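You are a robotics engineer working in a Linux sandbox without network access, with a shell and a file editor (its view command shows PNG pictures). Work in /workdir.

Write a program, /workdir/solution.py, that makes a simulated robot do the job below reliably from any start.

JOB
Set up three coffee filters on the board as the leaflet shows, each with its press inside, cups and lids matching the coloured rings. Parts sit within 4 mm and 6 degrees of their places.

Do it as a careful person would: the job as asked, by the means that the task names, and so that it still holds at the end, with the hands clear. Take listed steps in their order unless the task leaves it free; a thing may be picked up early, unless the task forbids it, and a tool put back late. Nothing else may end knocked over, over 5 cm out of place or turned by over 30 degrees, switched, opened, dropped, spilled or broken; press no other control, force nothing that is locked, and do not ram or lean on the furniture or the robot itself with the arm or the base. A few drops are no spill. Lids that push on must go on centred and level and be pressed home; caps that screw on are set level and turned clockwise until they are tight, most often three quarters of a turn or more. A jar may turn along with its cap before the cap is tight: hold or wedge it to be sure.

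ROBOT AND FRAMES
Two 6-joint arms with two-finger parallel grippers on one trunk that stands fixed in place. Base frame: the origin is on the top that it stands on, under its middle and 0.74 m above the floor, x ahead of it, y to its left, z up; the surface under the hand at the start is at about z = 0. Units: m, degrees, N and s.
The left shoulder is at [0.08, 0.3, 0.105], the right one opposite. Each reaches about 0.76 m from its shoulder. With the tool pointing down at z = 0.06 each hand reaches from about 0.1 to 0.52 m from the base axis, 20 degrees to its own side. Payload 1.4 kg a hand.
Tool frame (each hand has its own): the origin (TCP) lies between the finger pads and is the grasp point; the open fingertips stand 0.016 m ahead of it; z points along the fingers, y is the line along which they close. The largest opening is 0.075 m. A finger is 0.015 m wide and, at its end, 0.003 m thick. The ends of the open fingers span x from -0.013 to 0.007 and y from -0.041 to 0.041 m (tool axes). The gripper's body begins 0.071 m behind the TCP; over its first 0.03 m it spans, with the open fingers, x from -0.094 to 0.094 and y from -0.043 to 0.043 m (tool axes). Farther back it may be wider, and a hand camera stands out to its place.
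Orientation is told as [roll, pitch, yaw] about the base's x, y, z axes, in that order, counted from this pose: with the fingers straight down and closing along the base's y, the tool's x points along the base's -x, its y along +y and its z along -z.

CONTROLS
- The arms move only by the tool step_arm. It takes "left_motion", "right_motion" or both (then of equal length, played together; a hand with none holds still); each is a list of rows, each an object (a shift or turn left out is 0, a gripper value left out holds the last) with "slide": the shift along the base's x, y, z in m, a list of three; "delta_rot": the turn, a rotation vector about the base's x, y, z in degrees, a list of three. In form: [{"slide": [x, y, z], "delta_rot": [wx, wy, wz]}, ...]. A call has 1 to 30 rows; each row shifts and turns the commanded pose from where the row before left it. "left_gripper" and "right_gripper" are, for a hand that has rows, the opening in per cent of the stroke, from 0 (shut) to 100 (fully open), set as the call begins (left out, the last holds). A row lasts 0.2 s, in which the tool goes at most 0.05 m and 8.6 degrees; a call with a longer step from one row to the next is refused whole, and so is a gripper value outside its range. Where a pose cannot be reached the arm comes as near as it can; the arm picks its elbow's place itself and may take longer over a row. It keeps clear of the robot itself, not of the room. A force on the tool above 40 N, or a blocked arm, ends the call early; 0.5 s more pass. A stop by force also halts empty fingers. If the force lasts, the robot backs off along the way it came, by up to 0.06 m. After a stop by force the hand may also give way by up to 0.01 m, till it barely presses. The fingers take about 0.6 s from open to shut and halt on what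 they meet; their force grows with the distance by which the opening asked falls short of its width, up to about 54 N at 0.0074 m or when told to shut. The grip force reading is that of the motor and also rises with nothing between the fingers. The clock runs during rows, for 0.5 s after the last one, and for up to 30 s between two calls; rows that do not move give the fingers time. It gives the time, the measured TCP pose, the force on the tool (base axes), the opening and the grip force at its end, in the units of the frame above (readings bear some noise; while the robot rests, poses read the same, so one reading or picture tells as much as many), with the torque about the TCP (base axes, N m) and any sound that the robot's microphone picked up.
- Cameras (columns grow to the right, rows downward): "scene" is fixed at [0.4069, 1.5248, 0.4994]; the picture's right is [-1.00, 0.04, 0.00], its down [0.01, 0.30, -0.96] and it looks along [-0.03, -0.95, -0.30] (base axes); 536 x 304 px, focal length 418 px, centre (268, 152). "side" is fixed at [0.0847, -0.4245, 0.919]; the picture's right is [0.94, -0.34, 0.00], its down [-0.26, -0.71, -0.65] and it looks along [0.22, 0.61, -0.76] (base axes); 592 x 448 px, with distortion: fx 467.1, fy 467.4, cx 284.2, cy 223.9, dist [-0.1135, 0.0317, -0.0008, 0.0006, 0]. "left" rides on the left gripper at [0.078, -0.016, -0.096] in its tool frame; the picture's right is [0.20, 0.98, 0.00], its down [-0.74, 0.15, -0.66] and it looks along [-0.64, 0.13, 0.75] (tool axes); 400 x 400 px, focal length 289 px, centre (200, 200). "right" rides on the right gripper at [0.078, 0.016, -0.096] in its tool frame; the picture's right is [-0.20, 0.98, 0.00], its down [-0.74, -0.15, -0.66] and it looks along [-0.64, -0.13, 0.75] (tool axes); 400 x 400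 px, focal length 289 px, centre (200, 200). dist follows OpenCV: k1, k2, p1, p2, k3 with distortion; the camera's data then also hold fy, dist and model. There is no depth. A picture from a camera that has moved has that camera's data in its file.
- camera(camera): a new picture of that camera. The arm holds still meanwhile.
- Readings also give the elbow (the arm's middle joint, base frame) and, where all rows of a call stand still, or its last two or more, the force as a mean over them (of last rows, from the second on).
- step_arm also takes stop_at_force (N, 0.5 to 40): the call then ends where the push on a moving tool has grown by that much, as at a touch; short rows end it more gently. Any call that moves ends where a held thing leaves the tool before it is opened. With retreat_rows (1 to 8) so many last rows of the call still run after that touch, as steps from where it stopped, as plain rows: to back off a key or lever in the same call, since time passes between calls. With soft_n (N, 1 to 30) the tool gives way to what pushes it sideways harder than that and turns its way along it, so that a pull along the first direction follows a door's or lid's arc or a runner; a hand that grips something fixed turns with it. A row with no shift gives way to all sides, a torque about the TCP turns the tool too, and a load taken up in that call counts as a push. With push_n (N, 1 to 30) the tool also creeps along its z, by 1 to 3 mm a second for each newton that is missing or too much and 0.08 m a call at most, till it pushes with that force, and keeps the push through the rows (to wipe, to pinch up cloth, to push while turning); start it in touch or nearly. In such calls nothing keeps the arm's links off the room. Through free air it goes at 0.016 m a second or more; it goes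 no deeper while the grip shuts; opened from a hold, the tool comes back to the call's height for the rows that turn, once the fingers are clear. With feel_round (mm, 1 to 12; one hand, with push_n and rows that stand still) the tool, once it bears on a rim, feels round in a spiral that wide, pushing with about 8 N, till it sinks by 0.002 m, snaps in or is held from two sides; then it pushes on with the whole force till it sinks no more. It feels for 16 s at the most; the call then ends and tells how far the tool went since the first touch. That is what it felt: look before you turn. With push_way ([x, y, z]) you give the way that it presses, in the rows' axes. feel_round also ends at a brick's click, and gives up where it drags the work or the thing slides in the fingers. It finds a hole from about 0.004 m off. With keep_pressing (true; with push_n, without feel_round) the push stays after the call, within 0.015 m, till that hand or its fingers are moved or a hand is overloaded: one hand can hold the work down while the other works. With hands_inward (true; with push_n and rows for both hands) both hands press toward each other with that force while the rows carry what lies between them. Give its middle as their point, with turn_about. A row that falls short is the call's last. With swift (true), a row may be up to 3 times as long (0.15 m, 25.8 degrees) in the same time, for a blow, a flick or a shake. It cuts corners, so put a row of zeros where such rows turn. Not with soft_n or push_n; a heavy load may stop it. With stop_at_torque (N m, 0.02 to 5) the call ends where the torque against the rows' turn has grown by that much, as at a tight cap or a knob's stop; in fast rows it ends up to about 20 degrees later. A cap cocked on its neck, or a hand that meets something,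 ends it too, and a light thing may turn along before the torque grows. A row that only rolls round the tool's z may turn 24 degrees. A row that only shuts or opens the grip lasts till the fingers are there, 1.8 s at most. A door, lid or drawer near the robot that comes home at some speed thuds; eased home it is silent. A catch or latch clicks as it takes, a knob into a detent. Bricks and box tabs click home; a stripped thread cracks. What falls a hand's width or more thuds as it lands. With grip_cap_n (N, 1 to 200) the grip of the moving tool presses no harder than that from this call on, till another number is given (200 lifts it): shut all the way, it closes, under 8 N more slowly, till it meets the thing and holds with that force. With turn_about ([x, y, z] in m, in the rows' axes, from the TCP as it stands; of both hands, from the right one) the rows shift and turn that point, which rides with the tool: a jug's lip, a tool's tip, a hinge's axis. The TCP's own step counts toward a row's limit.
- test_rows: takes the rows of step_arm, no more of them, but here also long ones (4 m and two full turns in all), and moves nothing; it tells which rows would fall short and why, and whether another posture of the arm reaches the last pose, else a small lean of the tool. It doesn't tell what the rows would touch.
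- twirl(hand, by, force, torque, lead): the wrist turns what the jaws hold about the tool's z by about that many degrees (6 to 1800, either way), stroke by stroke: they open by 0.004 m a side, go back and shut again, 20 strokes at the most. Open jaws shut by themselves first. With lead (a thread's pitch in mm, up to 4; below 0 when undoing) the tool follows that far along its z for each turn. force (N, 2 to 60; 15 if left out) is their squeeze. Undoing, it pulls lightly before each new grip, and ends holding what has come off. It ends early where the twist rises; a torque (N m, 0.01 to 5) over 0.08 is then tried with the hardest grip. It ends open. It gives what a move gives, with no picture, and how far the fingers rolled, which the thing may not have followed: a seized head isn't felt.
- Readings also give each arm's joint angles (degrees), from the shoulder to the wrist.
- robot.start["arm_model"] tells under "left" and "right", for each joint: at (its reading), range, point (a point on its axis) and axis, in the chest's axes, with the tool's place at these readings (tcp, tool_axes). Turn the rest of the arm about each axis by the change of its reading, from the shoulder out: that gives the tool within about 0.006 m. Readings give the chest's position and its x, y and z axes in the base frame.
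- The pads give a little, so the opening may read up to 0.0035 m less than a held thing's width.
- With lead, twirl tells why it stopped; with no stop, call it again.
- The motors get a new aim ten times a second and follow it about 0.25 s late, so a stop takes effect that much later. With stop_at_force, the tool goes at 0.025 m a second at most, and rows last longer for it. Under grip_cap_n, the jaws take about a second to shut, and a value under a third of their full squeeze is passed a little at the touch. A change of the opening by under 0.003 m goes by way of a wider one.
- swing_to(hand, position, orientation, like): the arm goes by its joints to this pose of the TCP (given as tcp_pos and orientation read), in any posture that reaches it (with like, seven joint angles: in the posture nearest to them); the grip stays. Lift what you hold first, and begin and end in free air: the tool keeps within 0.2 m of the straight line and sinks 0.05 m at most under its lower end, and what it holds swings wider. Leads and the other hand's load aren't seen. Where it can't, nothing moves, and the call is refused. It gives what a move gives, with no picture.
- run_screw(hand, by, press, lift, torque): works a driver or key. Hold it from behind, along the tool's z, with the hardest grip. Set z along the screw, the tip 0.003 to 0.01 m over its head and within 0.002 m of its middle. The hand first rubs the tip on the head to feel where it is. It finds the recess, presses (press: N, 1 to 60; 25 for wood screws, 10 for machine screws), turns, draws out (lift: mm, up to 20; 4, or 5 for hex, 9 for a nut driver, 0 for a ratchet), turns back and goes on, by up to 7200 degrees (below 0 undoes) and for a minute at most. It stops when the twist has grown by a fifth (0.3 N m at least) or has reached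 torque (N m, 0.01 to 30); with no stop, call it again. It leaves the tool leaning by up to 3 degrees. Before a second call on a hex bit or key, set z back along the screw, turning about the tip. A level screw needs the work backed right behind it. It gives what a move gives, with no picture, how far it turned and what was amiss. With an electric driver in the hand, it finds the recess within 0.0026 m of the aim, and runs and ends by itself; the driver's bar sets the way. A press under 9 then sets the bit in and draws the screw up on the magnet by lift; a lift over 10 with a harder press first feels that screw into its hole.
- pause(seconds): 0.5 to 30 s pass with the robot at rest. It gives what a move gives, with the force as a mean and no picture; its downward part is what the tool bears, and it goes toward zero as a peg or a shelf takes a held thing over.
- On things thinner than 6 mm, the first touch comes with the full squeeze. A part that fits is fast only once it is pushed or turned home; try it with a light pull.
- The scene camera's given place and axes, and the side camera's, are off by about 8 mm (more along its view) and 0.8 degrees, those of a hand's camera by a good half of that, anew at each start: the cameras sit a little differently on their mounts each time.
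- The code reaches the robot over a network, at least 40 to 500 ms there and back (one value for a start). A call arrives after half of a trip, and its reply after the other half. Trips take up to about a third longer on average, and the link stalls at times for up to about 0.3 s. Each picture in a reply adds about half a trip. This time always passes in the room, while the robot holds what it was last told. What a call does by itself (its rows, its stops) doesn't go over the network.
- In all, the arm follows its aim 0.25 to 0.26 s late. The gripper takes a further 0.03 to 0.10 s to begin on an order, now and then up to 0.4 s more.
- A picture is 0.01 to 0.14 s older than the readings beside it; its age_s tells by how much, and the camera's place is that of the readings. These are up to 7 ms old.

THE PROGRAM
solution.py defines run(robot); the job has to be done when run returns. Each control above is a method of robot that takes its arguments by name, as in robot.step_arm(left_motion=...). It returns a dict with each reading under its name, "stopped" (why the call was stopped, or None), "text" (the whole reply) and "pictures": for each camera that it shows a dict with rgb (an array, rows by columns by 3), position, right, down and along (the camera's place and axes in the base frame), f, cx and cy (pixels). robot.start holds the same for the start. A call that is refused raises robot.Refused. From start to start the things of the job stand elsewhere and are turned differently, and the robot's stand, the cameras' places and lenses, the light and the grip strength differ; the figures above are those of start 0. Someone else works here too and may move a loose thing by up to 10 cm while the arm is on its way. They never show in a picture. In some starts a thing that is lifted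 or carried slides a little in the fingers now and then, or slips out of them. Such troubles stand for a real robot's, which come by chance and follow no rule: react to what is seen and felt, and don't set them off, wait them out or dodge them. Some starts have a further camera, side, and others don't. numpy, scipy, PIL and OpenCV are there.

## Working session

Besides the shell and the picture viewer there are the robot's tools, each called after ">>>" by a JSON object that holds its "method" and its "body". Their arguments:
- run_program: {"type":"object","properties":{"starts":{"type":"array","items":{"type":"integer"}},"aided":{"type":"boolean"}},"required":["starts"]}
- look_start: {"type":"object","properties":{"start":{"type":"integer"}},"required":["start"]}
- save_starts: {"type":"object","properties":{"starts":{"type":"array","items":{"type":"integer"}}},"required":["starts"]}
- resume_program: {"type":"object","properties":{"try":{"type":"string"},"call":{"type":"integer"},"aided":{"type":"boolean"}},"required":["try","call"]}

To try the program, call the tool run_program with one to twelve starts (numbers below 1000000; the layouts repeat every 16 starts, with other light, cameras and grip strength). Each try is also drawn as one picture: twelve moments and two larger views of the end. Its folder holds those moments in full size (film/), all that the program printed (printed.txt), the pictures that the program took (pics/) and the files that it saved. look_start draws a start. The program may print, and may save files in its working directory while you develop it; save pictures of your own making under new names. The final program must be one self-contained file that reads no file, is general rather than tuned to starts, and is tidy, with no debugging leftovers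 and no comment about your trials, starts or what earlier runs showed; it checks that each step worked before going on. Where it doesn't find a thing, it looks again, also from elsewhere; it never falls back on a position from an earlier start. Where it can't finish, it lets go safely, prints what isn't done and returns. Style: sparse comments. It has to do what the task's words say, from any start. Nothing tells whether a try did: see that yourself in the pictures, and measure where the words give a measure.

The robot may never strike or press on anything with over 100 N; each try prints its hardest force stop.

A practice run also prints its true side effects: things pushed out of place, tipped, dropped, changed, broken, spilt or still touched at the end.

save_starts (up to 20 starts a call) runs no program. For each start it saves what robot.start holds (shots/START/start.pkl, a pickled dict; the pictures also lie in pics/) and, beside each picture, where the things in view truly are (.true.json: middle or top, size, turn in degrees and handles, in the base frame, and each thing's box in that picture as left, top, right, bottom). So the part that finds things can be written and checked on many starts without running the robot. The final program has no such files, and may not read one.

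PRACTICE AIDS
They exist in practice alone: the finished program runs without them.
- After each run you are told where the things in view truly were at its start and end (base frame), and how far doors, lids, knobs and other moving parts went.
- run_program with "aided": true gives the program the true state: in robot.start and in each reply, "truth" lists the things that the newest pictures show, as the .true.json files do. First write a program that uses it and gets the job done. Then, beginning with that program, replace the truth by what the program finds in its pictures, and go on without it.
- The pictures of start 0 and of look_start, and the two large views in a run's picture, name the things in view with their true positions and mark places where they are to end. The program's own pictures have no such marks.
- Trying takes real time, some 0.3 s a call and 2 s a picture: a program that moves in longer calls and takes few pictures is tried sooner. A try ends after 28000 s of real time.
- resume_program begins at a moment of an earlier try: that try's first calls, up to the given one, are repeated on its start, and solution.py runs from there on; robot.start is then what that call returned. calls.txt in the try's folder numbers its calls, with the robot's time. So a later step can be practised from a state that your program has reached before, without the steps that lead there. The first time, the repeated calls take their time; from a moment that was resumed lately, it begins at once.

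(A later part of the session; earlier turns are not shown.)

```bash
cd /workdir; cat src/d_world.py src/e_sight.py
```

```text
class Thing:
    def __init__(self, kind, colour, at):
        self.kind, self.colour, self.shape = kind, colour, SHAPES[kind]
        self.slot = slice(at, at + 5)
        self.found, self.base = False, None
        self.hits = self.misses = 0

    def __str__(self):
        return f'{self.colour} {self.kind}' if self.colour else self.kind

    def root(self):
        return self.base.root() if self.base else self


class World:
    """A Kalman filter over the arm's errors, the camera's mount and the things' poses."""
    OFFSET, STAND, MOUNT, SAG, PLAY, REST = (slice(*s) for s in ((0, 6), (6, 12), (12, 18), (18, 24), (24, 30), (30, 36)))
    PRIOR = np.r_[[2 * DEG] * 6, [2 * MM] * 3, [0.7 * DEG] * 3, [4 * MM] * 3, [0.35 * DEG] * 3,
                  np.array([0.01, 0.7, 0.7, 2, 2, 2]) * DEG, [0.1 * DEG] * 6, [0.6 * MM] * 3, [0.12 * DEG] * 3]
    STANDING = np.array([20 * MM, 20 * MM, 0.15 * MM, 0.1 * DEG, 0.1 * DEG])

    def __init__(self, chain, hand):
        self.chain = chain
        side = 1 if hand == 'left' else -1
        along, right = unit(np.array([-0.643, side * 0.133, 0.754])), np.array([side * 0.2025, 0.979, 0])
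        down = unit(cross(along, right))
        self.lens, self.lens_axes = np.array([0.0782, -side * 0.0162, -0.0964]), np.array([cross(down, along), down, along]).T
        self.things = [Thing(kind, colour if kind in ('ring', 'cup', 'lid') else None, 36 + 15 * i + 5 * k)
                       for i, kind in enumerate(SHAPES) for k, colour in enumerate(COLOURS)]
        self.x = np.zeros(36 + 5 * len(self.things))
        self.P = np.diag(np.r_[self.PRIOR, np.tile(self.STANDING, len(self.things))] ** 2)
        self.q, self.way, self.mount_known = np.zeros(6), np.zeros(6), False

    def pose(self, thing):
        return self.x[thing.slot].copy()

    def place(self, thing):
        return self.pose(thing)[:3]

    def of_kind(self, kind):
        return [t for t in self.things if t.kind == kind]

    def stacked(self, ring, kind):
        return next((t for t in self.of_kind(kind) if t.root() is ring), None)

    def put(self, thing, pose, sigma):
        """Forgets what was known of a thing and gives it a new pose."""
        s = thing.slot
        self.P[s] = self.P[:, s] = 0
        self.x[s], thing.found, thing.misses = pose, True, 0
        self.loosen(thing, sigma)

    def loosen(self, thing, sigma):
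        self.P[thing.slot, thing.slot] += np.diag(np.square(sigma))

    def moments(self, q):
        """The weight that each joint carries, roughly, in kg m."""
        p, _, points, axes = self.chain.forward(q)
        masses = ((0.8, points[..., 2, :], 2), (1.2, points[..., 3, :], 3), (1.0, (p + 2 * points[..., 5, :]) / 3, 6))
        return sum(m * dot(axes, cross(c[..., None, :] - points, -UP)) * (np.arange(6) < n) for m, c, n in masses)

    def bend(self, q, way):
        return self.x[self.OFFSET] + self.x[self.SAG] * self.moments(q) + self.x[self.PLAY] * way

    def tool(self, q, way=0):
        """Where the tool and the joints truly are at the joint readings q."""
        p, R, points, axes = self.chain.forward(q + self.bend(q, way))
        foot, stand, rest = self.chain.foot, self.x[self.STAND], self.x[self.REST]
        B = rot(stand[3:])
        p, points = ((v - foot) @ B.T + foot + stand[:3] + rest[:3] for v in (p, points))
        return p, rot(rest[3:]) @ B @ R, points, axes @ B.T

    def joints(self, p, R, way=0):
        """The joint readings that truly put the tool at a pose, and their room to the limits."""
        foot, stand, rest = self.chain.foot, self.x[self.STAND], self.x[self.REST]
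        B = rot(stand[3:])
        q, stretch = self.chain.inverse((p - foot - stand[:3] - rest[:3]) @ B + foot, (rot(rest[3:]) @ B).T @ R)
        q = q - self.bend(q, way)
        return q, np.minimum(self.chain.room(q), stretch)

    def mount(self):
        mount = self.x[self.MOUNT]
        return self.lens + mount[:3], rot(mount[3:]) @ self.lens_axes

    def advance(self, q, way):
        """What the model doesn't explain fades and arises anew as the arm moves."""
        keep = 0.96 * np.exp(-norm(q - self.q) / (30 * DEG))
        s, self.q, self.way = self.REST, q, way
        self.x[s] *= keep
        self.P[s] *= keep
        self.P[:, s] *= keep
        self.P[s, s] += np.diag(self.PRIOR[s] ** 2) * (1 - keep ** 2)

    def aim(self, pic):
        """Sets the picture's pose, and gives its derivative (shift, turn) by the state."""
        p, R, points, axes = self.tool(self.q, self.way)
        lens, lens_axes = self.mount()
        pic.eye, pic.axes = p + R @ lens, R @ lens_axes

        def about(point):
            return np.block([[np.eye(3), -skew(pic.eye - point)], [np.zeros((3, 3)), np.eye(3)]])

        J = np.zeros((6, len(self.x)))
        J[:, self.OFFSET] = joints = np.c_[cross(axes, pic.eye - points), axes].T
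        J[:, self.SAG], J[:, self.PLAY] = joints * self.moments(self.q), joints * self.way
        J[:, self.STAND], J[:, self.REST], J[:, self.MOUNT] = about(self.chain.foot), about(p), block_diag(R, R)
        return J

    def apparent(self, pic, thing, pose):
        """How the pose at which a thing appears in the picture depends on the state."""
        J = self.aim(pic)
        H = np.r_[-J[:3] + skew(pose[:3] - pic.eye) @ J[3:], (skew(axis_of(pose)) @ J[3:])[:2]]
        if thing:
            H[:, thing.slot] = np.eye(5)
        return H

    def spread(self, pic, thing):
        H = self.apparent(pic, thing, self.pose(thing))
        return H @ self.P @ H.T

    def update(self, measure, gate=np.inf):
        """measure() gives rows and misfits of unit noise; it is linearised twice."""
        before = self.x.copy()
        for _ in range(2):
            H, misfit = measure()
            misfit = misfit + H @ (self.x - before)
            S = H @ self.P @ H.T + np.eye(len(H))
            if misfit @ np.linalg.solve(S, misfit) > gate:
                self.x = before
                return False
            gain = np.linalg.solve(S, H @ self.P).T
            self.x = before + gain @ misfit
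        self.P = self.P - gain @ S @ gain.T
        self.P = (self.P + self.P.T) / 2
        return True

    def absorb(self, pic, thing, fit, gate=30):
        def measure():
            H = self.apparent(pic, thing, self.pose(thing))
            return fit.rows @ H, fit.values + fit.rows @ (fit.pose_in(pic) - self.pose(thing))

        taken = self.update(measure, gate)
        self.aim(pic)
        return taken

    def find_fingers(self, pic, width):
        """Measures the camera's mount by the outline of the open fingers."""
        X, tangent = finger_outline(width)
        s, before = self.MOUNT, self.x.copy()
        spread = self.P[s, s] + np.diag([0.3 * MM] * 3 + [0.05 * DEG] * 3) ** 2
        for reach in (0, 4, 3, 2, 1.5, 1.5):
            pic.eye, pic.axes = self.mount()
            uv, normal, flow = pic.geometry(X, tangent)
            flow = np.concatenate([-flow, flow @ skew(X - pic.eye)], 2)
            if not reach:
                self.x[s] += search(pic, uv, normal, flow, spread)
                continue
            J = (normal[:, None] @ flow)[:, 0]
            offset, weight = pic.edges(uv, normal, np.zeros(len(uv)), reach)
            step, w = settle(J, offset, weight, np.linalg.inv(spread), (self.x - before)[s], reach)
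            self.x[s] += step
        offset, found, self.x = offset - J @ step, self.x[s].copy(), before
        if np.mean(weight * (abs(offset) < 1.2)) > 0.7:
            rows, values = whitened(J.T * w @ J / 4, J.T @ (w * offset) / 4)
            H = np.zeros((len(rows), len(self.x)))
            H[:, s] = rows
            self.mount_known = self.update(lambda: (H, values + rows @ (found - self.x[s])), 40)


def circles(pic, shape, blocked):
    """Places on the table where the picture shows the main circle of a shape."""
    (radius, level), pitch, half = shape.main, 1.6 * MM, 270
    along = pic.axes[:, 2]
    middle = pic.eye + unit(along * [1, 1, 0]) * min(0.3, (pic.eye[2] - level) * np.tan(lean(-along)))
    origin = np.r_[middle[:2] - half * pitch, level]
    K = np.array([[pic.f, 0, pic.centre[0]], [0, pic.f, pic.centre[1]], [0, 0, 1]])
    warp = K @ pic.axes.T @ np.c_[EX * pitch, EY * pitch, origin - pic.eye]
    flat, free = (cv2.warpPerspective(image, warp, (2 * half, 2 * half), flags=cv2.INTER_LINEAR | cv2.WARP_INVERSE_MAP)
                  for image in (pic.rgb, np.float32(~blocked)))
    field = grain(flat, 1.0, pic.floor)[1] * cv2.erode(free, np.ones((5, 5)))[..., None]
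    n = int(radius / pitch) + 3
    x, y = np.meshgrid(np.arange(-n, n + 1), np.arange(-n, n + 1))
    band, angle = np.exp(-0.5 * ((np.hypot(x, y) - radius / pitch) / 0.8) ** 2), 2 * np.arctan2(y, x)
    kernel = np.dstack([band * np.cos(angle), band * np.sin(angle)]) / band.sum()
    score = np.pad(cv2.matchTemplate(field, np.float32(kernel), cv2.TM_CCORR), n)
    rows, cols = np.nonzero((score >= cv2.dilate(score, np.ones((9, 9)))) & (score > 0.4))
    order = np.argsort(-score[rows, cols])[:14]
    return [np.r_[origin[:2] + pitch * np.array([cols[i], rows[i]]), 0] for i in order]


def tint(pic, shape, pose, hidden, radius, level):
    """Hue, saturation and brightness round a circle of a part; the table counts as grey."""
    a = np.linspace(0, 2 * np.pi, 32, endpoint=False)
    R, ring = frame_of(pose), np.c_[radius * np.cos(a), radius * np.sin(a), np.full(32, level)] * MM
    X = pose[:3] + ring @ R.T
    own = shape.blocks(ring, (pic.eye - pose[:3]) @ R, 2.5 * MM) & (shape is not SHAPES['glass'])
    X = X[pic.inside(X) & ~own & ~hidden(X)]
    if len(X) < 4:
        return None
    rgb = np.maximum(pic.sample(pic.project(X)[0]), 1) / pic.table
    hue, saturation, value = cv2.cvtColor(np.float32(rgb)[None], cv2.COLOR_RGB2HSV)[0].T
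    rich = saturation >= np.median(saturation)
    return np.median((hue[rich] + 60) % 360 - 60), np.median(saturation[rich]), np.median(value)


def identify(pic, kind, pose, hidden):
    """The colour of what has been fitted: '' if it has none, None if it isn't of that kind."""
    def at(*circle):
        return tint(pic, SHAPES[kind], pose, hidden, *circle)

    body = at(*{'ring': (32.8, 31), 'glass': (14, 22), 'cup': (34, 9), 'press': (16, 3), 'lid': (20, 12.5)}[kind])
    if body is None:
        return None
    hue, saturation, value = body
    if kind == 'glass':
        return '' if saturation < 0.4 and value > 0.5 else None
    if kind == 'press':
        return '' if value > 0.5 and (saturation < 0.05 or saturation < 0.4 and hue > 130) else None
    dark = at(*{'ring': (43, 31), 'cup': (12, 58), 'lid': (3, 28.2)}[kind])
    if saturation < 0.3 or hue > 200 or dark is None or dark[2] > 0.9:
        return None
    return COLOURS[int(np.searchsorted([22, 85], hue))]


class Sight:
    """Keeps the world up to date from pictures."""

    def __init__(self, world):
        self.world, self.held, self.grip = world, None, None
        self.pic, self.hulls, self.seen = None, [], {}

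    def board(self):
        """The middle of the board's foot and its axes; y points away from the robot."""
        rings = [self.world.place(t) for t in self.world.of_kind('ring') if t.found]
        if len(rings) < 3:
            return None
        middle = np.mean(rings, 0)
        along = unit(max((a - b for a in rings for b in rings), key=norm) * [1, 1, 0])
        along *= np.sign(cross(UP, along) @ (middle - self.world.chain.foot))
        return middle, np.array([along, cross(UP, along), UP]).T

    def hand_blocks(self, X, hulls):
        lens, lens_axes = self.world.mount()
        local = (X - self.pic.eye) @ self.pic.axes @ lens_axes.T + lens
        return np.any([hull_blocks(planes, local, lens, 1.0 * MM) for planes in hulls], 0)

    def hand_mask(self, hulls):
        pic = self.pic
        uv = np.stack(np.meshgrid(*(np.arange(2, n, 4) for n in pic.size)), -1)
        rays = np.dstack([(uv - pic.centre) / pic.f, np.ones(uv.shape[:2])]).reshape(-1, 3)
        return self.hand_blocks(pic.eye + rays @ pic.axes.T, hulls).reshape(uv.shape[:2]).repeat(4, 0).repeat(4, 1)

    def hider(self, skip=None):
        """A test for points that the hand, the board or another thing hides."""
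        def hidden(X):
            eye, out = self.pic.eye, self.hand_blocks(X, self.hulls)
            toward = unit(X.mean(0) - eye)
            for thing in self.world.things:
                pose = self.world.pose(thing)
                if thing.found and thing is not skip and norm(cross(pose[:3] + 0.03 * UP - eye, toward)) < 0.1:
                    R = frame_of(pose)
                    out |= thing.shape.blocks((X - pose[:3]) @ R, (eye - pose[:3]) @ R)
            board = self.board()
            if board and not (skip and skip.kind == 'ring'):
                planes = np.c_[np.r_[np.eye(3), -np.eye(3)], -np.r_[BOARD, BOARD]]
                out |= hull_blocks(planes, (X - board[0]) @ board[1], (eye - board[0]) @ board[1], 0)
            return out
        return hidden

    def take(self, data, q, way, width):
        self.pic, self.hulls, self.seen = Picture(data), hand_hulls(width), {}
        self.log = []
        if width > STROKE - 4 * MM and not self.world.mount_known:
            self.world.find_fingers(self.pic, width)
        self.world.advance(q, way)
        self.world.aim(self.pic)

    def fit(self, thing, slack):
        spread = self.world.spread(self.pic, thing) + np.diag(np.square(slack))
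        return Fit(self.pic, thing.shape, self.world.pose(thing), spread, self.hider(thing))

    def track(self):
        """Measures every known thing in view, and counts a miss for each that is gone."""
        world, pic = self.world, self.pic
        ahead = [t for t in world.things if t.found and t is not self.held
                 and pic.inside(world.place(t) + t.shape.main[1] * UP, -60) and norm(world.place(t) - pic.eye) < 0.7]
        doubtful = {}
        for thing in sorted(ahead, key=lambda t: (t.colour is None, norm(world.place(t) - pic.eye))):
            fit = self.fit(thing, [1.2 * MM, 1.2 * MM, 0.5 * MM, 0.3 * DEG, 0.3 * DEG])
            self.log.append((thing, fit))
            if fit.sound():
                (self.seen if world.absorb(pic, thing, fit) else doubtful)[thing] = fit
            elif fit.share > 0.7 and fit.quality < 0.3:
                thing.misses += 1
        for thing, fit in doubtful.items():
            if fit.quality > 0.7:
                world.loosen(thing, [3 * MM, 3 * MM] + ([1 * MM, 1.5 * DEG, 1.5 * DEG] if thing.base else [0, 0, 0]))
                if world.absorb(pic, thing, fit):
                    self.seen[thing] = fit
        for thing in list(self.seen):
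            thing.hits, thing.misses = thing.hits + 1, 0
            if not thing.base and any(t.kind == thing.kind and t is not thing and t.found and t.hits >= thing.hits
                                      and norm(world.place(t) - world.place(thing)) < 0.02 for t in self.seen):
                thing.found = False
                del self.seen[thing]
        if self.held:
            world.x[self.held.slot] = self.carried_pose()

    def sightings(self, kinds):
        """Unexplained parts on the table in the picture, the best first."""
        pic, hidden, blocked, found = self.pic, self.hider(), self.hand_mask(self.hulls), []
        for kind in kinds:
            for place in circles(pic, SHAPES[kind], blocked):
                if not self.plausible(place):
                    continue
                sight = place - pic.eye
                spread = block_diag((2 * MM) ** 2 * np.eye(3) + 0.02 ** 2 * np.outer(sight, sight), np.eye(2) * (3 * DEG) ** 2)
                fit = Fit(pic, SHAPES[kind], np.r_[place, 0, 0], spread, hidden)
                if fit.sound() and fit.share > 0.65 and fit.quality > (0.68 if kind == 'glass' else 0.8):
                    colour = identify(pic, kind, fit.pose, hidden)
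                    self.log.append(((kind, colour), fit))
                    if colour is not None:
                        found.append((kind, colour or None, place, fit))
        return sorted(found, key=lambda f: (f[0] == 'press', -f[3].quality * f[3].support ** 0.3))

    def plausible(self, place):
        """Parts stand within reach, off the leaflet and apart from what is known."""
        return (self.workspace(place) and norm(place - self.pic.eye) < 0.75
                and all(norm((place - self.world.place(t))[:2]) > (0.045 if t in self.seen else 0.025)
                        for t in self.world.things if t.found and not t.misses))

    def workspace(self, X):
        board, reach = self.board(), norm((X - self.world.chain.foot)[..., :2])
        inside = (reach < 0.82) & (reach > 0.05) & (norm(X[..., :2]) > 0.06)
        return inside & ((X - board[0]) @ board[1][:, 1] < 0.16) if board else inside

    def discover(self, kinds):
        """Gives each unexplained part in view to the thing that it most likely is."""
        world = self.world
        for kind, colour, place, fit in self.sightings(kinds):
            place = fit.pose_in(self.pic)[:3]
            place = (place - (place - self.pic.eye) * place[2] / (place - self.pic.eye)[2]) * [1, 1, 0]
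            open_slots = [t for t in world.of_kind(kind) if t.colour == colour and t not in self.seen
                          and t is not self.held and t.base is None and (not t.found or t.misses)]
            if not open_slots or not self.plausible(place):
                continue
            thing = min(open_slots, key=lambda t: norm(world.place(t) - place) if t.found else 0.12)
            before, old = (world.x.copy(), world.P.copy(), thing.found, thing.misses), world.place(thing)
            world.put(thing, np.r_[place, 0, 0], world.STANDING * [5, 5, 1, 1, 1])
            if world.absorb(self.pic, thing, fit, 20):
                thing.hits, self.seen[thing] = 1, fit
                for rider in world.things:
                    if rider.base and rider.root() is thing:
                        world.put(rider, world.pose(rider) + np.r_[world.place(thing) - old, 0, 0], world.STANDING + 1 * MM)
            else:
                world.x, world.P, thing.found, thing.misses = before
                world.aim(self.pic)

    def seize(self, part, q, way):
        """From now on the part rides with the camera; the jaws have centred it."""
        world = self.world
        p, R = world.tool(q, way)[:2]
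        lens, lens_axes = world.mount()
        pose = world.pose(part)
        foot = (pose[:3] - p) @ R
        foot[1] *= 0.3
        self.held, self.grip, part.base = part, ((foot - lens) @ lens_axes, axis_of(pose) @ R @ lens_axes), None

    def in_tool(self):
        """The held part's foot and axis in the tool frame."""
        lens, lens_axes = self.world.mount()
        return lens + lens_axes @ self.grip[0], lens_axes @ self.grip[1]

    def carried_pose(self):
        return np.r_[self.pic.eye + self.pic.axes @ self.grip[0], (self.pic.axes @ self.grip[1])[:2]]

    def watch_grip(self):
        """Measures how the held part sits; it may have slid along the pads or turned between them."""
        pic, part = self.pic, self.held
        guess, R = self.carried_pose(), pic.axes @ self.world.mount()[1].T
        axis = axis_of(guess)
        turn = np.r_[cross(R[:, 1], -axis * GRASPS[part.kind].level), cross(R[:, 1], axis)[:2]]
        fits = []
        for slip, twist in ((0.7 * MM, 1 * DEG), (4 * MM, 6 * DEG)):
            ways = np.array([np.r_[R[:, 0], 0, 0] * slip, np.r_[R[:, 2], 0, 0] * slip, turn * twist])
            spread = ways.T @ ways + np.diag([0.7 * MM] * 3 + [0.7 * DEG] * 2) ** 2
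            fits.append(Fit(pic, part.shape, guess, spread, self.hider(part)))
            if fits[0].quality > 0.85:
                break
        fit = fits[-1] if fits[-1].quality > fits[0].quality + 0.05 else fits[0]
        self.log.append((part, fit))
        if fit.sound():
            self.grip, self.seen[part] = (fit.place, fit.axis), fit
        self.world.x[part.slot] = self.carried_pose()

    def let_go(self, pose, doubt, base):
        part, self.held = self.held, None
        self.world.put(part, pose, [doubt, doubt] + ([1.2 * MM, 1.5 * DEG, 1.5 * DEG] if base else [*World.STANDING[2:]]))
        part.base = base
        while base and base.base:
            self.world.loosen(base, [0.5 * MM, 0.5 * MM, 0, 0, 0])
            base = base.base
```

```bash
cd /workdir; cat dev/mock.py dev/par.sh dev/harness.py dev/ed.py dev/build.sh
```

```text
exec(open('/workdir/dev/lib.py').read())
import json,traceback
BOARDS={11:((0.428,-0.18),-45),7:((0.385,0.209),-135),9:((0.428,-0.18),-45)}
def layout(s):
    T={}
    for f in glob.glob(f'/workdir/shots/{s}/pics/*.true.json')+glob.glob(f'/workdir/shots/{(s+16)%32}/pics/*.true.json'):
        for t in json.load(open(f))['things']: T[(t['name'],tuple(t['centre']))]=t
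    return list(T.values())
class Mock:
    class Refused(Exception): pass
    def __init__(s,n,seed=0,trouble=0):
        s.start=pickle.load(open(f'/workdir/shots/{n}/start.pkl','rb'));s.rng=np.random.default_rng(seed);s.trouble=trouble
        T=layout(n);s.things=[[k,c,p] for k,c,p in true_things(T)]
        if n%16 in BOARDS and not any(t[0]=='ring' for t in s.things): c,y=BOARDS[n%16];s.things+=[['ring',None,np.r_[c,0]+0.105*i*np.array([np.cos(y*DEG),np.sin(y*DEG),0])] for i in(-1,0,1)]
        rings=[t for t in s.things if t[0]=='ring'][:3];s.things=[t for t in s.things if t[0]!='ring']+rings
        s.ok=len(s.things)==15
        for t,c in zip(rings,COLOURS): t[1]=c
        s.ch={h:Chain(s.start,h) for h in('left','right')};s.cmd={h:read_pose(s.start,h) for h in s.ch};s.q={h:s.ch[h].inverse(*s.cmd[h])[0] for h in s.ch}
        s.w={h:0.075 for h in s.ch};s.held=None;s.calls=0;s.t=0;s.mingap=9
    def guard(s,h,q):
        if not hasattr(s,'P'): s.P={x:Planner(World(s.ch[x],x),None) for x in s.ch}
        return s.P[h].leeway(q[None],s.w[h] if s.w[h]>0.02 else 0.02)[0]<0.0025 or s.ch[h].room(q)<0
    def reply(s,text='',**k):
        r=dict(stopped=None,text=text,time_s=s.t,pictures=s.start['pictures'],**k)
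        for h in s.ch:
            p,R=s.ch[h].forward(s.q[h])[:2];r[h+'_tcp_pos']=p;r[h+'_orientation']=Rotation.from_matrix(R@TOOL_DOWN).as_euler('xyz',degrees=True);r[h+'_gripper_width']=s.w[h];r[h+'_wrist_force']=[0,0,0]
        s.calls+=1;return r
    def camera(s,camera): return s.reply()
    def walk(s,k):
        h='left' if 'left_motion' in k else 'right';p,R=s.cmd[h];assert 0<len(k[h+'_motion'])<=30;out=[]
        for row in k[h+'_motion']: p=p+row['slide'];R=rot(np.array(row['delta_rot'])*DEG)@R;out.append((p,R,s.ch[h].inverse(p,R)[0]))
        return h,out
    def test_rows(s,**k):
        h,o=s.walk(k);bad=[str(i+1) for i,x in enumerate(o) if s.guard(h,x[2])]
        s.refusals=getattr(s,'refusals',0)+bool(bad)
        return s.reply('hand would fall short: row '+', '.join(bad)+' (row' if bad else 'every row is in reach')
    def step_arm(s,**k):
        h,o=s.walk(k);s.t+=0.2*len(o)+0.8
        for row in k[h+'_motion']:
            if norm(np.array(row['slide']))>0.05 or norm(np.array(row['delta_rot']))>8.6: raise s.Refused('row too long')
        if h+'_gripper' in k:
            w=k[h+'_gripper']*0.00075;p,R=s.ch[h].forward(s.q[h])[:2]
            if s.held and w>0.005:
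                s.held=None
            if not s.held:
                s.w[h]=w
                for t in s.things:
                    if t[0] in GRASPS and w==0 and norm(GRASPS[t[0]].pose(t[2],R)-p)<0.006: s.held=(t,(t[2]-p)@R,UP@R);s.w[h]=GRASPS[t[0]].width
        for p,R,q in o:
            if s.guard(h,q): s.cmd[h]=s.ch[h].forward(s.q[h])[:2];return s.reply('out of reach')
            s.cmd[h]=p,R;s.q[h]=np.clip(s.q[h],q-0.3*DEG,q+0.4*DEG)
            if s.held: p,R=s.ch[h].forward(s.q[h])[:2];s.held[0][2]=p+R@s.held[1]
        if s.held and s.rng.random()<s.trouble*0.02 and len(o)>6:
            t=s.held[0];t[2]=s.free(t,t[2]);s.held=None;s.w[h]=0;print('  (slip)');return dict(s.reply(),stopped='left the tool')
        if not s.held and s.rng.random()<s.trouble*0.03:
            c=[t for t in s.things if t[0]!='ring' and t[2][2]<0.002]
            if c: t=c[s.rng.integers(len(c))];t[2]=s.free(t,t[2]);print('  (moved',t[0],t[1],')')
        return s.reply()
    def free(s,t,at):
        for i in range(2000):
            p=at*[1,1,0]+s.rng.uniform(-1,1,3)*[0.07,0.07,0]*(1+i/500)
            if all(norm((p-o[2])[:2])>0.09 for o in s.things if o is not t) and 0.15<min(norm(p-c.foot) for c in s.ch.values())<0.64 and norm(p)>0.11: return p
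def patch(M):
    def vis(S,t): return S.pic.inside(t[2]+0.03*UP) and norm(t[2]-S.pic.eye)<0.7
    def track(S):
        W=S.world
        for th in W.things:
            if th.found and th is not S.held and S.pic.inside(W.place(th)+0.03*UP):
                c=[t for t in M.things if t[0]==th.kind and t[1]==th.colour and norm(t[2]-W.place(th))<0.01]
                if c: W.x[th.slot]=np.r_[c[0][2],0,0];th.hits+=1;th.misses=0;S.seen[th]=None
                else: th.misses+=1
        if S.held: W.x[S.held.slot]=S.carried_pose()
    def discover(S,kinds):
        W=S.world
        for t in M.things:
            if vis(S,t) and t[2][2]<0.003 and S.plausible(t[2]):
                o=[x for x in W.of_kind(t[0]) if x.colour==t[1] and x not in S.seen and not x.base and (not x.found or x.misses)]
                if o: th=min(o,key=lambda x:norm(W.place(x)-t[2]) if x.found else 0.12);W.put(th,np.r_[t[2],0,0],W.STANDING);th.hits=1;S.seen[th]=None
    def grip(S):
        if M.held: lens,A=S.world.mount();S.grip=((M.held[1]-lens)@A,M.held[2]@A);S.seen[S.held]=None;S.world.x[S.held.slot]=S.carried_pose()
    pic=Picture(M.start['pictures']['left'])
    def take(S,data,q,way,width): S.pic,S.hulls,S.seen,S.log=pic,hand_hulls(width),{},[];S.world.advance(q,way);S.world.aim(pic)
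    Sight.track,Sight.discover,Sight.watch_grip,Sight.take=track,discover,grip,take
if __name__=='__main__':
    for n in eval(sys.argv[1]):
        M=Mock(n,n,float(sys.argv[2]) if len(sys.argv)>2 else 0)
        if not M.ok: print(n,'incomplete',len(M.things));continue
        patch(M);t0=time.time()
        if len(sys.argv)>3: Worker.note=lambda s,*a:print(M.calls,*[(x*1000).round(1) if isinstance(x,np.ndarray) else x for x in a])
        try: run(M)
        except Exception: print(traceback.format_exc()[-900:])
        print(n,'calls',M.calls,'t %.0f'%M.t,'cpu %.0f'%(time.time()-t0),'refusals',M.refusals,flush=True)
#!/bin/bash
cd /workdir; export OMP_NUM_THREADS=1 OPENBLAS_NUM_THREADS=1
python dev/mock.py "$1" $3 > /tmp/m1.txt 2>&1 & python dev/mock.py "$2" $3 > /tmp/m2.txt 2>&1; wait; cat /tmp/m1.txt /tmp/m2.txt | grep -v "All three" | uniq -c | cut -c1-160

import pickle, time, traceback
class Log:
    def __init__(s,robot): s.r=robot;s.L=[('start',{},robot.start)];s.start=robot.start;s.Refused=robot.Refused;s.t=0
    def __getattr__(s,n):
        def f(**k):
            r=getattr(s.r,n)(**k);s.L.append((n,k,r));s.t=r.get('time_s',s.t)
            if n=='test_rows' and 'fall short' in r['text']: _say('REFUSED',r['text'][:130])
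            if n=='step_arm' and (r['stopped'] or 'reach' in r['text']): _say('STOP',r['stopped'],[l for l in r['text'].split('\n') if 'reach' in l])
            return r
        return f
_lines=[];_snaps={};_rb=None;_print=print
def _say(*a):
    _lines.append('%d t%.0f '%(len(_rb.L)-1,_rb.t)+' '.join(str((x*1000).round(1).tolist()) if isinstance(x,np.ndarray) else str(x) for x in a))
def print(*a): _say('PRINT',*a);_print(len(_rb.L)-1,*a)
Worker.note=lambda self,*a:_say(*a)
_look=Worker.look
_bar=Planner.bar
def _state(w): return dict(x=w.world.x.copy(),P=w.world.P.astype(np.float64).copy(),wq=w.world.q,things=[(t.found,w.world.things.index(t.base) if t.base else None,t.hits,t.misses) for t in w.world.things],held=w.world.things.index(w.sight.held) if w.sight.held else None,grip=w.sight.grip)
def _look2(self,*a,**k):
    b=_state(self);r=_look(self,*a,**k);i=len(_rb.L)-1;e=_state(self);del e['P']
    _snaps[i]=dict(hand=self.hand,before=b,after=e,q=self.arm.q,way=self.arm.way,width=self.arm.width,discover=list(a[0]) if a else [],eye=self.sight.pic.eye,axes=self.sight.pic.axes,
        fits=[(str(t),f.quality,f.share,f.support,any(f is x for x in r.values()),f.pose) for t,f in self.sight.log],caller=[f.name for f in traceback.extract_stack()[-3:-1]])
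    return r
Worker.look=_look2
_run=run
def run(robot):
    global _rb
    _rb=Log(robot);t0=time.time();c0=time.process_time()
    try: _run(_rb)
    except Exception: _say(traceback.format_exc());_print(traceback.format_exc()[-600:])
    _say('END wall %.0f cpu %.0f'%(time.time()-t0,time.process_time()-c0))
    pickle.dump((_rb.L,_snaps),open('log.pkl','wb'));open('notes.txt','w').write('\n'.join(_lines)+'\n')
def sub(f,a,b,n=1):
    f='/workdir/src/'+[x for x in __import__('os').listdir('/workdir/src') if x.startswith(f) and x.endswith('.py')][0]
    s=open(f).read();assert s.count(a)>=1,(f,a);open(f,'w').write(s.replace(a,b,n))
#!/bin/bash
cd /workdir; cat src/*.py dev/harness.py $@ > solution.py; python -m py_compile solution.py && wc -l solution.py
```

```bash
cd /workdir; cat src/a_geom.py src/b_shapes.py src/c_vision.py; cat dev/an.py
```

```text
"""Sets up three coffee filters: glasses into the board, then cups, presses and lids.

The hand camera is the measuring tool. Outlines of the round parts are fitted in each
picture, and all fits together give the parts' places and the arm's own errors.
"""
import re

import cv2
import numpy as np
from scipy.linalg import block_diag
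from scipy.spatial import ConvexHull
from scipy.spatial.transform import Rotation

MM = 1e-3
DEG = np.pi / 180
EX, EY, UP = np.eye(3)
TOOL_DOWN = np.diag([-1.0, 1.0, -1.0])
CROSS = np.cross(np.eye(3), np.eye(3)[:, None]).reshape(3, 9)
JOINTS = [0, 1, 3, 4, 5, 6]
STROKE = 0.075


def dot(a, b):
    return np.einsum('...i,...i', a, b)


def norm(v):
    return np.sqrt(dot(v, v))


def unit(v):
    return v / (norm(v)[..., None] + 1e-12)


def skew(v):
    return (np.asarray(v) @ CROSS).reshape(np.shape(v) + (3,))


def rot(v):
    v = np.asarray(v, float)
    angle, K = norm(v)[..., None, None], skew(unit(v))
    return np.eye(3) + np.sin(angle) * K + (1 - np.cos(angle)) * K @ K


def rotvec(R):
    return Rotation.from_matrix(R).as_rotvec()


def apply(R, v):
    return (R @ np.asarray(v)[..., None])[..., 0]


def cross(a, b):
    return apply(skew(a), b)


def wrap(a):
    return (a + np.pi) % (2 * np.pi) - np.pi


def heading(v):
    return np.arctan2(v[..., 1], v[..., 0])


def lean(axis):
    return np.arccos(np.clip(axis[..., 2], -1, 1))


def swing(a, b):
    """The shortest turn that takes direction a to direction b."""
    n = cross(a, b)
    return rot(unit(n) * np.arctan2(norm(n), a @ b))


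def tool_axes(yaw, tilt):
    """Jaws closing level, fingers leaning by tilt toward the heading yaw."""
    yaw, tilt = np.broadcast_arrays(yaw, tilt)
    return rot(yaw[..., None] * UP) @ rot(-tilt[..., None] * EY) @ TOOL_DOWN


def read_pose(reply, hand):
    turn = Rotation.from_euler('xyz', reply[hand + '_orientation'], degrees=True)
    return np.array(reply[hand + '_tcp_pos']), turn.as_matrix() @ TOOL_DOWN


class Chain:
    """Kinematics of one arm, in batches, referred to the posture SQUARE."""
    SQUARE = np.array([0, 0, 90, 90, 90, 0]) * DEG

    def __init__(self, start, hand):
        model, chest = start['arm_model'][hand], np.array(start['chest position'])
        self.limits = np.array(model['range'])[JOINTS] * DEG
        self.at = np.array(model['at'])[JOINTS] * DEG
        self.points = np.array(model['point'])[JOINTS] + chest
        self.axes = unit(np.array(model['axis'])[JOINTS])
        self.tcp, self.R = np.array(model['tcp']) + chest, np.array(model['tool_axes']).T
        self.tcp, _, self.points, axes = self.forward(self.SQUARE)
        self.at, self.axes, self.R = self.SQUARE, axes.round(), TOOL_DOWN
        self.foot = self.points[0] * [1, 1, 0]
        self.points[:, 1] = self.foot[1]
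        self.wrist = np.r_[self.points[5, :2], self.points[4, 2]]

    def forward(self, q):
        """Tool place and axes, and each joint's point and axis."""
        q = np.asarray(q)
        R, t = np.broadcast_to(np.eye(3), q.shape[:-1] + (3, 3)), np.zeros(q.shape[:-1] + (3,))
        points, axes = [], []
        for i, (point, axis) in enumerate(zip(self.points, self.axes)):
            points.append(R @ point + t)
            axes.append(R @ axis)
            R = R @ rot((q[..., i, None] - self.at[i]) * axis)
            t = points[-1] - R @ point
        return R @ self.tcp + t, R @ self.R, np.stack(points, -2), np.stack(axes, -2)

    def inverse(self, p, R):
        """Joint angles, and how far the elbow stays from straight (below 0: out of reach)."""
        D = R @ self.R.T
        w = p + D @ (self.wrist - self.tcp) - self.foot
        M = rot(-heading(w)[..., None] * UP) @ D
        pitch = np.arctan2(M[..., 0, 2], M[..., 2, 2])
        side = np.arcsin(np.clip(-M[..., 1, 2], -1, 1))
        roll = np.arctan2(M[..., 1, 0], M[..., 1, 1])

        def plane(v):
            return v[..., 2] + 1j * v[..., 0]

        shoulder, elbow, knuckle = self.points[1:4]
        upper, fore = plane(elbow - shoulder), plane(knuckle - elbow)
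        goal = (w[..., 2] + 1j * norm(w[..., :2]) - plane(shoulder - self.foot)
                + plane(knuckle - self.wrist) * np.exp(1j * pitch))
        cos = (abs(goal) ** 2 - abs(upper) ** 2 - abs(fore) ** 2) / (2 * abs(upper * fore))
        bend = np.arccos(np.clip(cos, -1, 1))
        d3 = bend - np.angle(fore / upper)
        d2 = np.angle(goal / (upper + fore * np.exp(1j * d3)))
        q = self.at + np.stack([heading(w) * self.axes[0, 2], d2, d3, pitch - d2 - d3,
                                side * self.axes[4, 0], roll * self.axes[5, 2]], -1)
        return q, bend - 10 * DEG

    def room(self, q):
        return np.minimum(q - self.limits[:, 0], self.limits[:, 1] - q).min(-1)


class Shape:
    """A part that is round about its upright axis, given as (radius, height) in mm.

    profile runs from the middle of the foot outward and up. marks are further visible
    circles, with a band's width (0: a change of colour). bulk is a set of cylinders (radius,
    bottom, top) that holds the part, and main is the circle by which it is found.
    """

    def __init__(self, profile=(), marks=(), bulk=(), main=None):
        self.profile = np.reshape(profile, (-1, 2)) * MM
        self.marks = np.reshape(marks, (-1, 3)) * MM
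        self.bulk = np.reshape(bulk, (-1, 3)) * MM
        self.main = np.array(main) * MM
        self.radius, self.height = np.vstack([self.profile, self.marks[:, :2]]).max(0)

    def outline(self, away, high, scale):
        """Edge points for an eye at (away, 0, high): place, tangent, line width, circle."""
        rows = []

        def add(r, z, a, tangent, width, circle):
            X = np.stack(np.broadcast_arrays(r * np.cos(a), r * np.sin(a), z), -1)
            rows.append(np.c_[X, np.broadcast_to(tangent, X.shape), np.tile([width, circle], (len(X), 1))])

        def around(r):
            n = int(np.clip(2 * np.pi * r * scale / 3.5, 6, 90))
            a = (np.arange(n) + 0.5) * 2 * np.pi / n
            return a, np.c_[-np.sin(a), np.cos(a), 0 * a]

        r, z = self.profile.T
        dr, dz = np.diff(r), np.diff(z)
        swell, base = dz * away, dz * r[:-1] + dr * (high - z[:-1])
        for k in range(len(dr)):
            if k and dr[k - 1] * dz[k] > dz[k - 1] * dr[k]:
                a, t = around(r[k])
                rim = (swell[k] * np.cos(a) > base[k]) != (swell[k - 1] * np.cos(a) > base[k - 1])
                add(r[k], z[k], a[rim], t[rim], 0, k)
            n = int(np.hypot(dr[k], dz[k] * away / np.hypot(away, high)) * scale / 4)
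            if n and swell[k] > abs(base[k]):
                s = (np.arange(n) + 0.5) / n
                for a in np.arccos(base[k] / swell[k]) * np.array([-1, 1]):
                    t = [dr[k] * np.cos(a), dr[k] * np.sin(a), dz[k]]
                    add(r[k] + s * dr[k], z[k] + s * dz[k], a, unit(np.array(t)), 0, 20 + k)
        if rows:
            edges = np.vstack(rows)
            rows = [edges[~self.blocks(edges[:, :3], np.array([away, 0, high]), 2.5 * MM)]]
        for k, (radius, level, width) in enumerate(self.marks):
            add(radius, level, *around(radius), width, 40 + k)
        return np.vstack(rows)

    def blocks(self, X, eye, skin=0):
        """Which lines of sight from the points X to the eye pass through the part."""
        if not len(self.profile):
            return np.zeros(len(X), bool)
        r, z = self.profile[:-1].T
        dr, dz = np.diff(self.profile, axis=0).T
        dz = np.where(abs(dz) < 1e-5, 1e-5, dz)
        d = unit(eye - X)
        r0, r1 = r + (X[:, 2:] - z) * dr / dz, d[:, 2:] * dr / dz
        a = dot(d[:, :2], d[:, :2])[:, None] - r1 ** 2
        b = dot(X[:, :2], d[:, :2])[:, None] - r0 * r1
        square = b * b - a * (dot(X[:, :2], X[:, :2])[:, None] - r0 ** 2)
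        t = (-b + np.sqrt(abs(square)) * np.array([-1, 1])[:, None, None]) / (a + 1e-15)
        s = (X[:, 2:] + t * d[:, 2:] - z) / dz
        hit = (square > 0) & (s >= 0) & (s <= 1) & (t > skin) & (t < norm(eye - X)[:, None])
        return hit.any((0, 2))


SHAPES = {
    'ring': Shape(marks=[(36, 31.1, 0), (29.75, 31.1, 0)], main=(36, 31)),
    'glass': Shape([(0, 1), (25.1, 1), (29.6, 74)], [(28.4, 73.7, 2.4), (23.2, 21, 0)],
                   bulk=[(30, 0, 75)], main=(28.4, 73.7)),
    'cup': Shape([(0, 0), (24, 0), (24, 5.3), (37.6, 5.3), (38.9, 8.5), (28.1, 8.5), (28, 57), (27.4, 57.3),
                  (26.6, 22), (0, 22)], bulk=[(39, 0, 10), (29, 0, 58)], main=(27.6, 57.2)),
    'press': Shape([(0, 1.4), (24.2, 1.4), (24.25, 3), (3.4, 3), (3.4, 16.2), (6.5, 16.2), (6.3, 27.4), (0, 27.4)],
                   bulk=[(25, 0, 3), (7, 0, 28)], main=(24.25, 2.5)),
    'lid': Shape([(0, 0), (23.2, 0), (23.2, 7.2), (29.6, 7.2), (29.55, 8.1), (22, 11.5), (12, 14.2), (7, 15),
                  (6.95, 27.2), (0, 27.2)], bulk=[(30, 0, 10), (20, 0, 15), (8, 0, 28)], main=(29.6, 7.7)),
}
COLOURS = ('red', 'gold', 'green')
BOARD = np.array([0.165, 0.056, 0.031])

# Sections of a finger from its tip back: tool z, tool x of its far edge, thickness.
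FINGER = np.array([(15.2, -5, 2.5), (-12, -29, 7.5), (-25, -41, 12.7), (-62, -62, 29)]) * MM
FINGER_EDGE = 6.5 * MM
# Its outline for the hand camera, with y counted from the pad.
FINGER_OUTLINE = np.array([(-41, 1.76, -25.1), (-21.6, 0.2, -4.1), (-5.1, 0, 14.9), (5.75, 0, 15),
                           (6.5, 2.54, 15.15), (6.5, 7.45, -12), (6.7, 12.66, -25.1)]) * MM
PALM = np.array([(-0.094, 0.002), (-0.08, 0.08), (-0.12, -0.067)])


def corners(spans):
    return np.stack(np.meshgrid(*spans), -1).reshape(-1, 3)


def hand_hulls(width):
    """The fingers and the palm as convex bodies in the tool frame."""
    bodies = [corners(PALM)]
    for side in (-1, 1):
        for piece in (FINGER[:2], FINGER[1:]):
            bodies.append([(x, side * (width / 2 + y), z) for z, far, thick in piece
                           for x in (FINGER_EDGE, far) for y in (0, thick)])
    return [ConvexHull(body).equations for body in bodies]


def hull_blocks(planes, X, eye, margin):
    near = planes[:, :3] @ eye + planes[:, 3] - margin
    far = X @ planes[:, :3].T + planes[:, 3] - margin
    t = near / (near - far + 1e-15)
    enter = np.where(near > 0, np.where(far > 0, 2, t), 0).max(1)
    leave = np.where((near <= 0) & (far > 0), t, 1).min(1)
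    return enter < leave


def finger_outline(width):
    points, tangents = [], []
    for side in (-1, 1):
        line = (FINGER_OUTLINE + EY * width / 2) * [1, side, 1]
        for a, b, n in zip(line, line[1:], (7, 8, 6, 3, 12, 8)):
            points.append(a + np.linspace(0.18, 0.82, n)[:, None] * (b - a))
            tangents += [unit(b - a)] * n
    return np.vstack(points), np.array(tangents)


class Picture:
    """One picture of a hand camera; eye and axes are the camera's estimated pose."""

    def __init__(self, data):
        self.f, self.centre = data['f'], np.array([data['cx'], data['cy']]) - 0.5
        rgb = np.asarray(data['rgb'], np.float32)
        self.size = np.array(rgb.shape[1::-1])
        gain = np.clip(200 / np.percentile(rgb.max(2), 85), 0.8, 2.0)
        self.rgb = cv2.GaussianBlur(rgb * np.float32(gain), (0, 0), 0.6)
        energy, _ = grain(self.rgb, 1.0, 1)
        self.floor = 6 + 3 * float(np.percentile(energy, 40))
        self.fine = grain(self.rgb, 0.8, self.floor)[1]
        self.coarse = grain(self.rgb, 1.6, self.floor)[1]
        high, low = self.rgb.max(2), self.rgb.min(2)
        self.table = np.median(self.rgb[(high >= 0.7 * np.percentile(high, 85)) & (low >= 0.55 * high)], 0)
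        self.eye, self.axes = np.zeros(3), np.eye(3)

    def project(self, X):
        Y = (X - self.eye) @ self.axes
        return Y[..., :2] / np.maximum(Y[..., 2:], 0.01) * self.f + self.centre, Y

    def inside(self, X, border=4):
        uv, Y = self.project(X)
        return (Y[..., 2] > 0.03) & ((uv > border) & (uv < self.size - 1 - border)).all(-1)

    def sample(self, uv, image=None):
        maps = uv.reshape(-1, *uv.shape[-2:]).astype(np.float32)
        values = cv2.remap(self.rgb if image is None else image, maps, None,
                           cv2.INTER_CUBIC if image is None else cv2.INTER_LINEAR,
                           borderMode=cv2.BORDER_REPLICATE)
        return values.reshape(*uv.shape[:-1], -1)

    def geometry(self, X, tangent):
        """Pixels, edge normals, and how each pixel moves with its point."""
        uv, Y = self.project(X)
        depth = np.maximum(Y[:, 2], 0.01)[:, None, None]
        flow = (self.axes.T[:2] - Y[:, :2, None] / depth * self.axes[:, 2]) * self.f / depth
        return uv, unit(apply(flow, tangent))[:, ::-1] * [1, -1], flow

    def agreement(self, uv, normal, field):
        """From 1 where an edge runs as expected to -1 where one runs across."""
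        twice = np.c_[normal[:, 0] ** 2 - normal[:, 1] ** 2, 2 * normal[:, 0] * normal[:, 1]]
        return dot(self.sample(uv, field), twice)

    def edges(self, uv, normal, widths, reach):
        """Offset along each normal to the likeliest edge or band, and its weight."""
        offsets = np.arange(-reach - 1, reach + 1.01, 0.5)
        half = np.where(widths > 0, np.maximum(widths / 2, 1.0), 0)[:, None]

        def slope(shift):
            points = uv[:, None] + normal[:, None] * (offsets + shift)[..., None]
            return self.sample(points + normal[:, None] / 2) - self.sample(points - normal[:, None] / 2)

        strength = np.sqrt(np.maximum(dot(slope(half), slope(-half)) * np.where(half > 0, -1, 1), 0))
        before, here, after = strength[:, :-2], strength[:, 1:-1], strength[:, 2:]
        peak = (here >= after) & (here > before)
        best = np.argmax(peak * np.sqrt(here) * np.exp(-0.5 * (offsets[1:-1] / reach) ** 2), 1)
        a, b, c, found = (v[np.arange(len(uv)), best] for v in (before, here, after, peak))
        offset = offsets[1:-1][best] + found * 0.25 * (a - c) / np.minimum(a - 2 * b + c, -1e-6)
        along = np.mean([self.agreement(uv + normal * (offset[:, None] + s), normal, self.fine) for s in (half, -half)], 0)
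        return offset, found * np.clip(along / 0.6, 0, 1) * np.clip(b / np.sqrt(self.floor) - 0.7, 0, 1)


def grain(rgb, blur, floor):
    """Edge energy, and edge direction as a doubled angle that fades below the floor."""
    gx, gy = cv2.Sobel(rgb, -1, 1, 0) / 8, cv2.Sobel(rgb, -1, 0, 1) / 8
    xx, xy, yy = (cv2.GaussianBlur(dot(a, b), (0, 0), blur) for a, b in ((gx, gx), (gx, gy), (gy, gy)))
    return xx + yy, np.dstack([xx - yy, 2 * xy]) / (xx + yy + np.float32(floor))[..., None]


def axis_of(pose):
    """A part's pose is the middle of its foot, and x and y of its axis."""
    return np.r_[pose[3:5], np.sqrt(max(1 - pose[3:5] @ pose[3:5], 0.01))]


def frame_of(pose, toward=EX):
    z = axis_of(pose)
    y = unit(cross(z, toward + 1e-9))
    return np.array([cross(y, z), y, z]).T


class Outline:
    """The edge points of a part that a picture should show."""

    def __init__(self, pic, shape, pose, hidden):
        sight = pic.eye - pose[:3]
        R = frame_of(pose, sight)
        self.scale = pic.f / norm(sight - R[:, 2] * shape.height / 2)
        rows = shape.outline(sight @ R[:, 0], sight @ R[:, 2], self.scale)
        X = pose[:3] + rows[:, :3] @ R.T
        seen = pic.inside(X)
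        if seen.any():
            seen[seen] = ~hidden(X[seen])
        self.share, rows = seen.mean(), rows[seen]
        self.X, self.tangent = X[seen], rows[:, 3:6] @ R.T
        self.uv, self.normal, flow = pic.geometry(self.X, self.tangent)
        arm = self.X - pose[:3]
        turn = -skew(arm) @ skew(R[:, 2])[:, :2]
        self.flow = np.concatenate([flow, flow @ turn], 2)
        self.jacobian = (self.normal[:, None] @ self.flow)[:, 0]
        radial = unit(arm - np.outer(arm @ R[:, 2], R[:, 2]))
        self.swell = np.c_[dot(self.jacobian[:, :3], radial), self.jacobian[:, :3] @ R[:, 2]]
        self.widths, self.circle = rows[:, 6] * abs(self.swell[:, 0]), rows[:, 7]


def search(pic, uv, normal, flow, spread):
    """The change of pose, within what is plausible, that lays an outline best on edges."""
    root = np.linalg.cholesky(spread)
    _, size, ways = np.linalg.svd((normal[:, None] @ flow)[:, 0] @ root, full_matrices=False)
    size, pitch = size / np.sqrt(len(uv)) + 1e-9, 0.9
    while np.prod(2 * (3.2 * size // pitch) + 1) > 12000:
        pitch *= 1.15
    ticks = [np.arange(-(3.2 * s // pitch), 3.2 * s // pitch + 1) * pitch / s for s in size]
    grid = np.stack(np.meshgrid(*ticks), -1).reshape(-1, len(size))
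    grid = grid[norm(grid) < 3.8]
    steps = grid @ ways @ root.T
    some = slice(None, None, len(uv) // 70 + 1)
    moved = uv[some] + np.tensordot(steps, flow[some], (1, 2))
    score = pic.agreement(moved, normal[some], pic.coarse).mean(1)
    return steps[np.argmax(score - 0.006 * dot(grid, grid))]


def settle(jacobian, offset, weight, known, error, tolerance):
    """Robust least squares against a prior; gives the step and the final weights."""
    step = np.zeros(len(known))
    for _ in range(4):
        w = weight / (1 + ((offset - jacobian @ step) / tolerance) ** 2) ** 2 / 0.5 ** 2
        step = np.linalg.solve(jacobian.T * w @ jacobian + known, jacobian.T @ (w * offset) - known @ error)
    return step, w


def whitened(information, pull):
    """Rows and values of unit-noise measurements that hold the same information."""
    size, ways = np.linalg.eigh(information)
    ways, size = ways[:, size > 1e-3], np.sqrt(size[size > 1e-3])
    return ways.T * size[:, None], ways.T @ pull / size


class Fit:
    """A part's pose as one picture shows it, starting from a guess with its covariance."""

    def __init__(self, pic, shape, guess, spread, hidden, hunt=True):
        self.pose, self.quality, self.support = guess.copy(), 0.0, 0.0
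        line = Outline(pic, shape, guess, hidden)
        self.share = line.share
        if len(line.uv) < 12:
            return
        if hunt:
            self.pose += search(pic, line.uv, line.normal, line.flow, spread)
        known = np.linalg.inv(spread)
        for reach in (3.5, 2.5, 2.0, 1.5):
            line = Outline(pic, shape, self.pose, hidden)
            if len(line.uv) < 12:
                return
            tolerance = 0.8 + 0.3 * MM * line.scale
            offset, weight = pic.edges(line.uv, line.normal, line.widths, reach)
            step, w = settle(line.jacobian, offset, weight, known, self.pose - guess, tolerance * reach / 1.5)
            self.pose += step
        offset = offset - line.jacobian @ step
        good = weight * (abs(offset) < tolerance)
        self.share, self.quality, self.support = line.share, good.mean(), good.sum()
        self.dbg = line, offset, weight, good

        # Each circle may be a little off in radius and height, and the whole in place.
        blur = np.hypot(0.15 * MM, 0.2 / line.scale)
        own = line.circle[:, None] == np.unique(line.circle)
        slack = np.c_[(own[:, :, None] * line.swell[:, None]).reshape(len(own), -1) * blur,
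                      line.jacobian * [blur, blur, blur, 0.3 * DEG, 0.3 * DEG]]
        A = np.c_[line.jacobian, slack]
        H, b = A.T * w @ A, A.T @ (w * offset)
        K = np.linalg.solve(H[5:, 5:] + np.eye(len(H) - 5), H[5:, :5])
        self.rows, self.values = whitened(H[:5, :5] - H[:5, 5:] @ K, b[:5] - K.T @ b[5:])
        self.place, self.axis = (self.pose[:3] - pic.eye) @ pic.axes, axis_of(self.pose) @ pic.axes

    def sound(self):
        return self.quality > 0.6 and self.support > 25

    def pose_in(self, pic):
        return np.r_[pic.eye + pic.axes @ self.place, (pic.axes @ self.axis)[:2]]

exec(open('/workdir/dev/lib.py').read())
class Run:
    def __init__(s,name):
        s.L,s.S=pickle.load(open(glob.glob(f'/workdir/runs/{name}/log.pkl')[0],'rb'));s.st=s.L[0][2]
    def restore(s,i,when='before'):
        n=s.S[i];h=n['hand'];W=World(Chain(s.st,h),h);W.mount_known=True;S=Sight(W);b=n[when];W.x=b['x'].copy();W.P=n['before']['P'].copy();W.q=b['wq']
        for t,(f,ba,hi,mi) in zip(W.things,b['things']): t.found,t.base,t.hits,t.misses=f,None if ba is None else W.things[ba],hi,mi
        S.held=None if b['held'] is None else W.things[b['held']];S.grip=b['grip'];return W,S,n
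    def rgb(s,i): return s.L[i][2]['pictures'][s.S[i]['hand']]['rgb']
    def relook(s,i,discover=None):
        W,S,n=s.restore(i);S.take(s.L[i][2]['pictures'][n['hand']],n['q'],n['way'],n['width'])
        if S.held: S.watch_grip()
        S.track();d=n['discover'] if discover is None else discover
        if d: S.discover(d)
        return W,S
    def show(s,I,path='view/a.png',f=1,n=4,raw=False,crop=None):
        ims=[]
        for i in I:
            if raw: im=big(s.rgb(i),f)
            else: W,S=s.relook(i);im=overlay(s.rgb(i),S.log,S.seen,f)
            ims.append(im if crop is None else im[crop[1]*f:crop[3]*f,crop[0]*f:crop[2]*f])
        montage(ims,n,path,I)
def moves(r,h):
    ch=Chain(r.st,h);p,R=read_pose(r.st,h);q=c=ch.inverse(p,R)[0];out=[]
    for i,(n,k,rep) in enumerate(r.L):
        if n!='step_arm' or h+'_motion' not in k: continue
        C=[c]
        for row in k[h+'_motion']: p=p+row.get('slide',0);R=rot(np.array(row.get('delta_rot',[0,0,0]))*DEG)@R;C.append(ch.inverse(p,R)[0])
        q2=ch.inverse(*read_pose(rep,h))[0];out.append((i,np.array(C)/DEG,q/DEG,q2/DEG,rep));q,c=q2,C[-1]
        if rep['stopped'] or 'out of reach' in rep['text']: p,R=read_pose(rep,h);c=q2
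    return out
```

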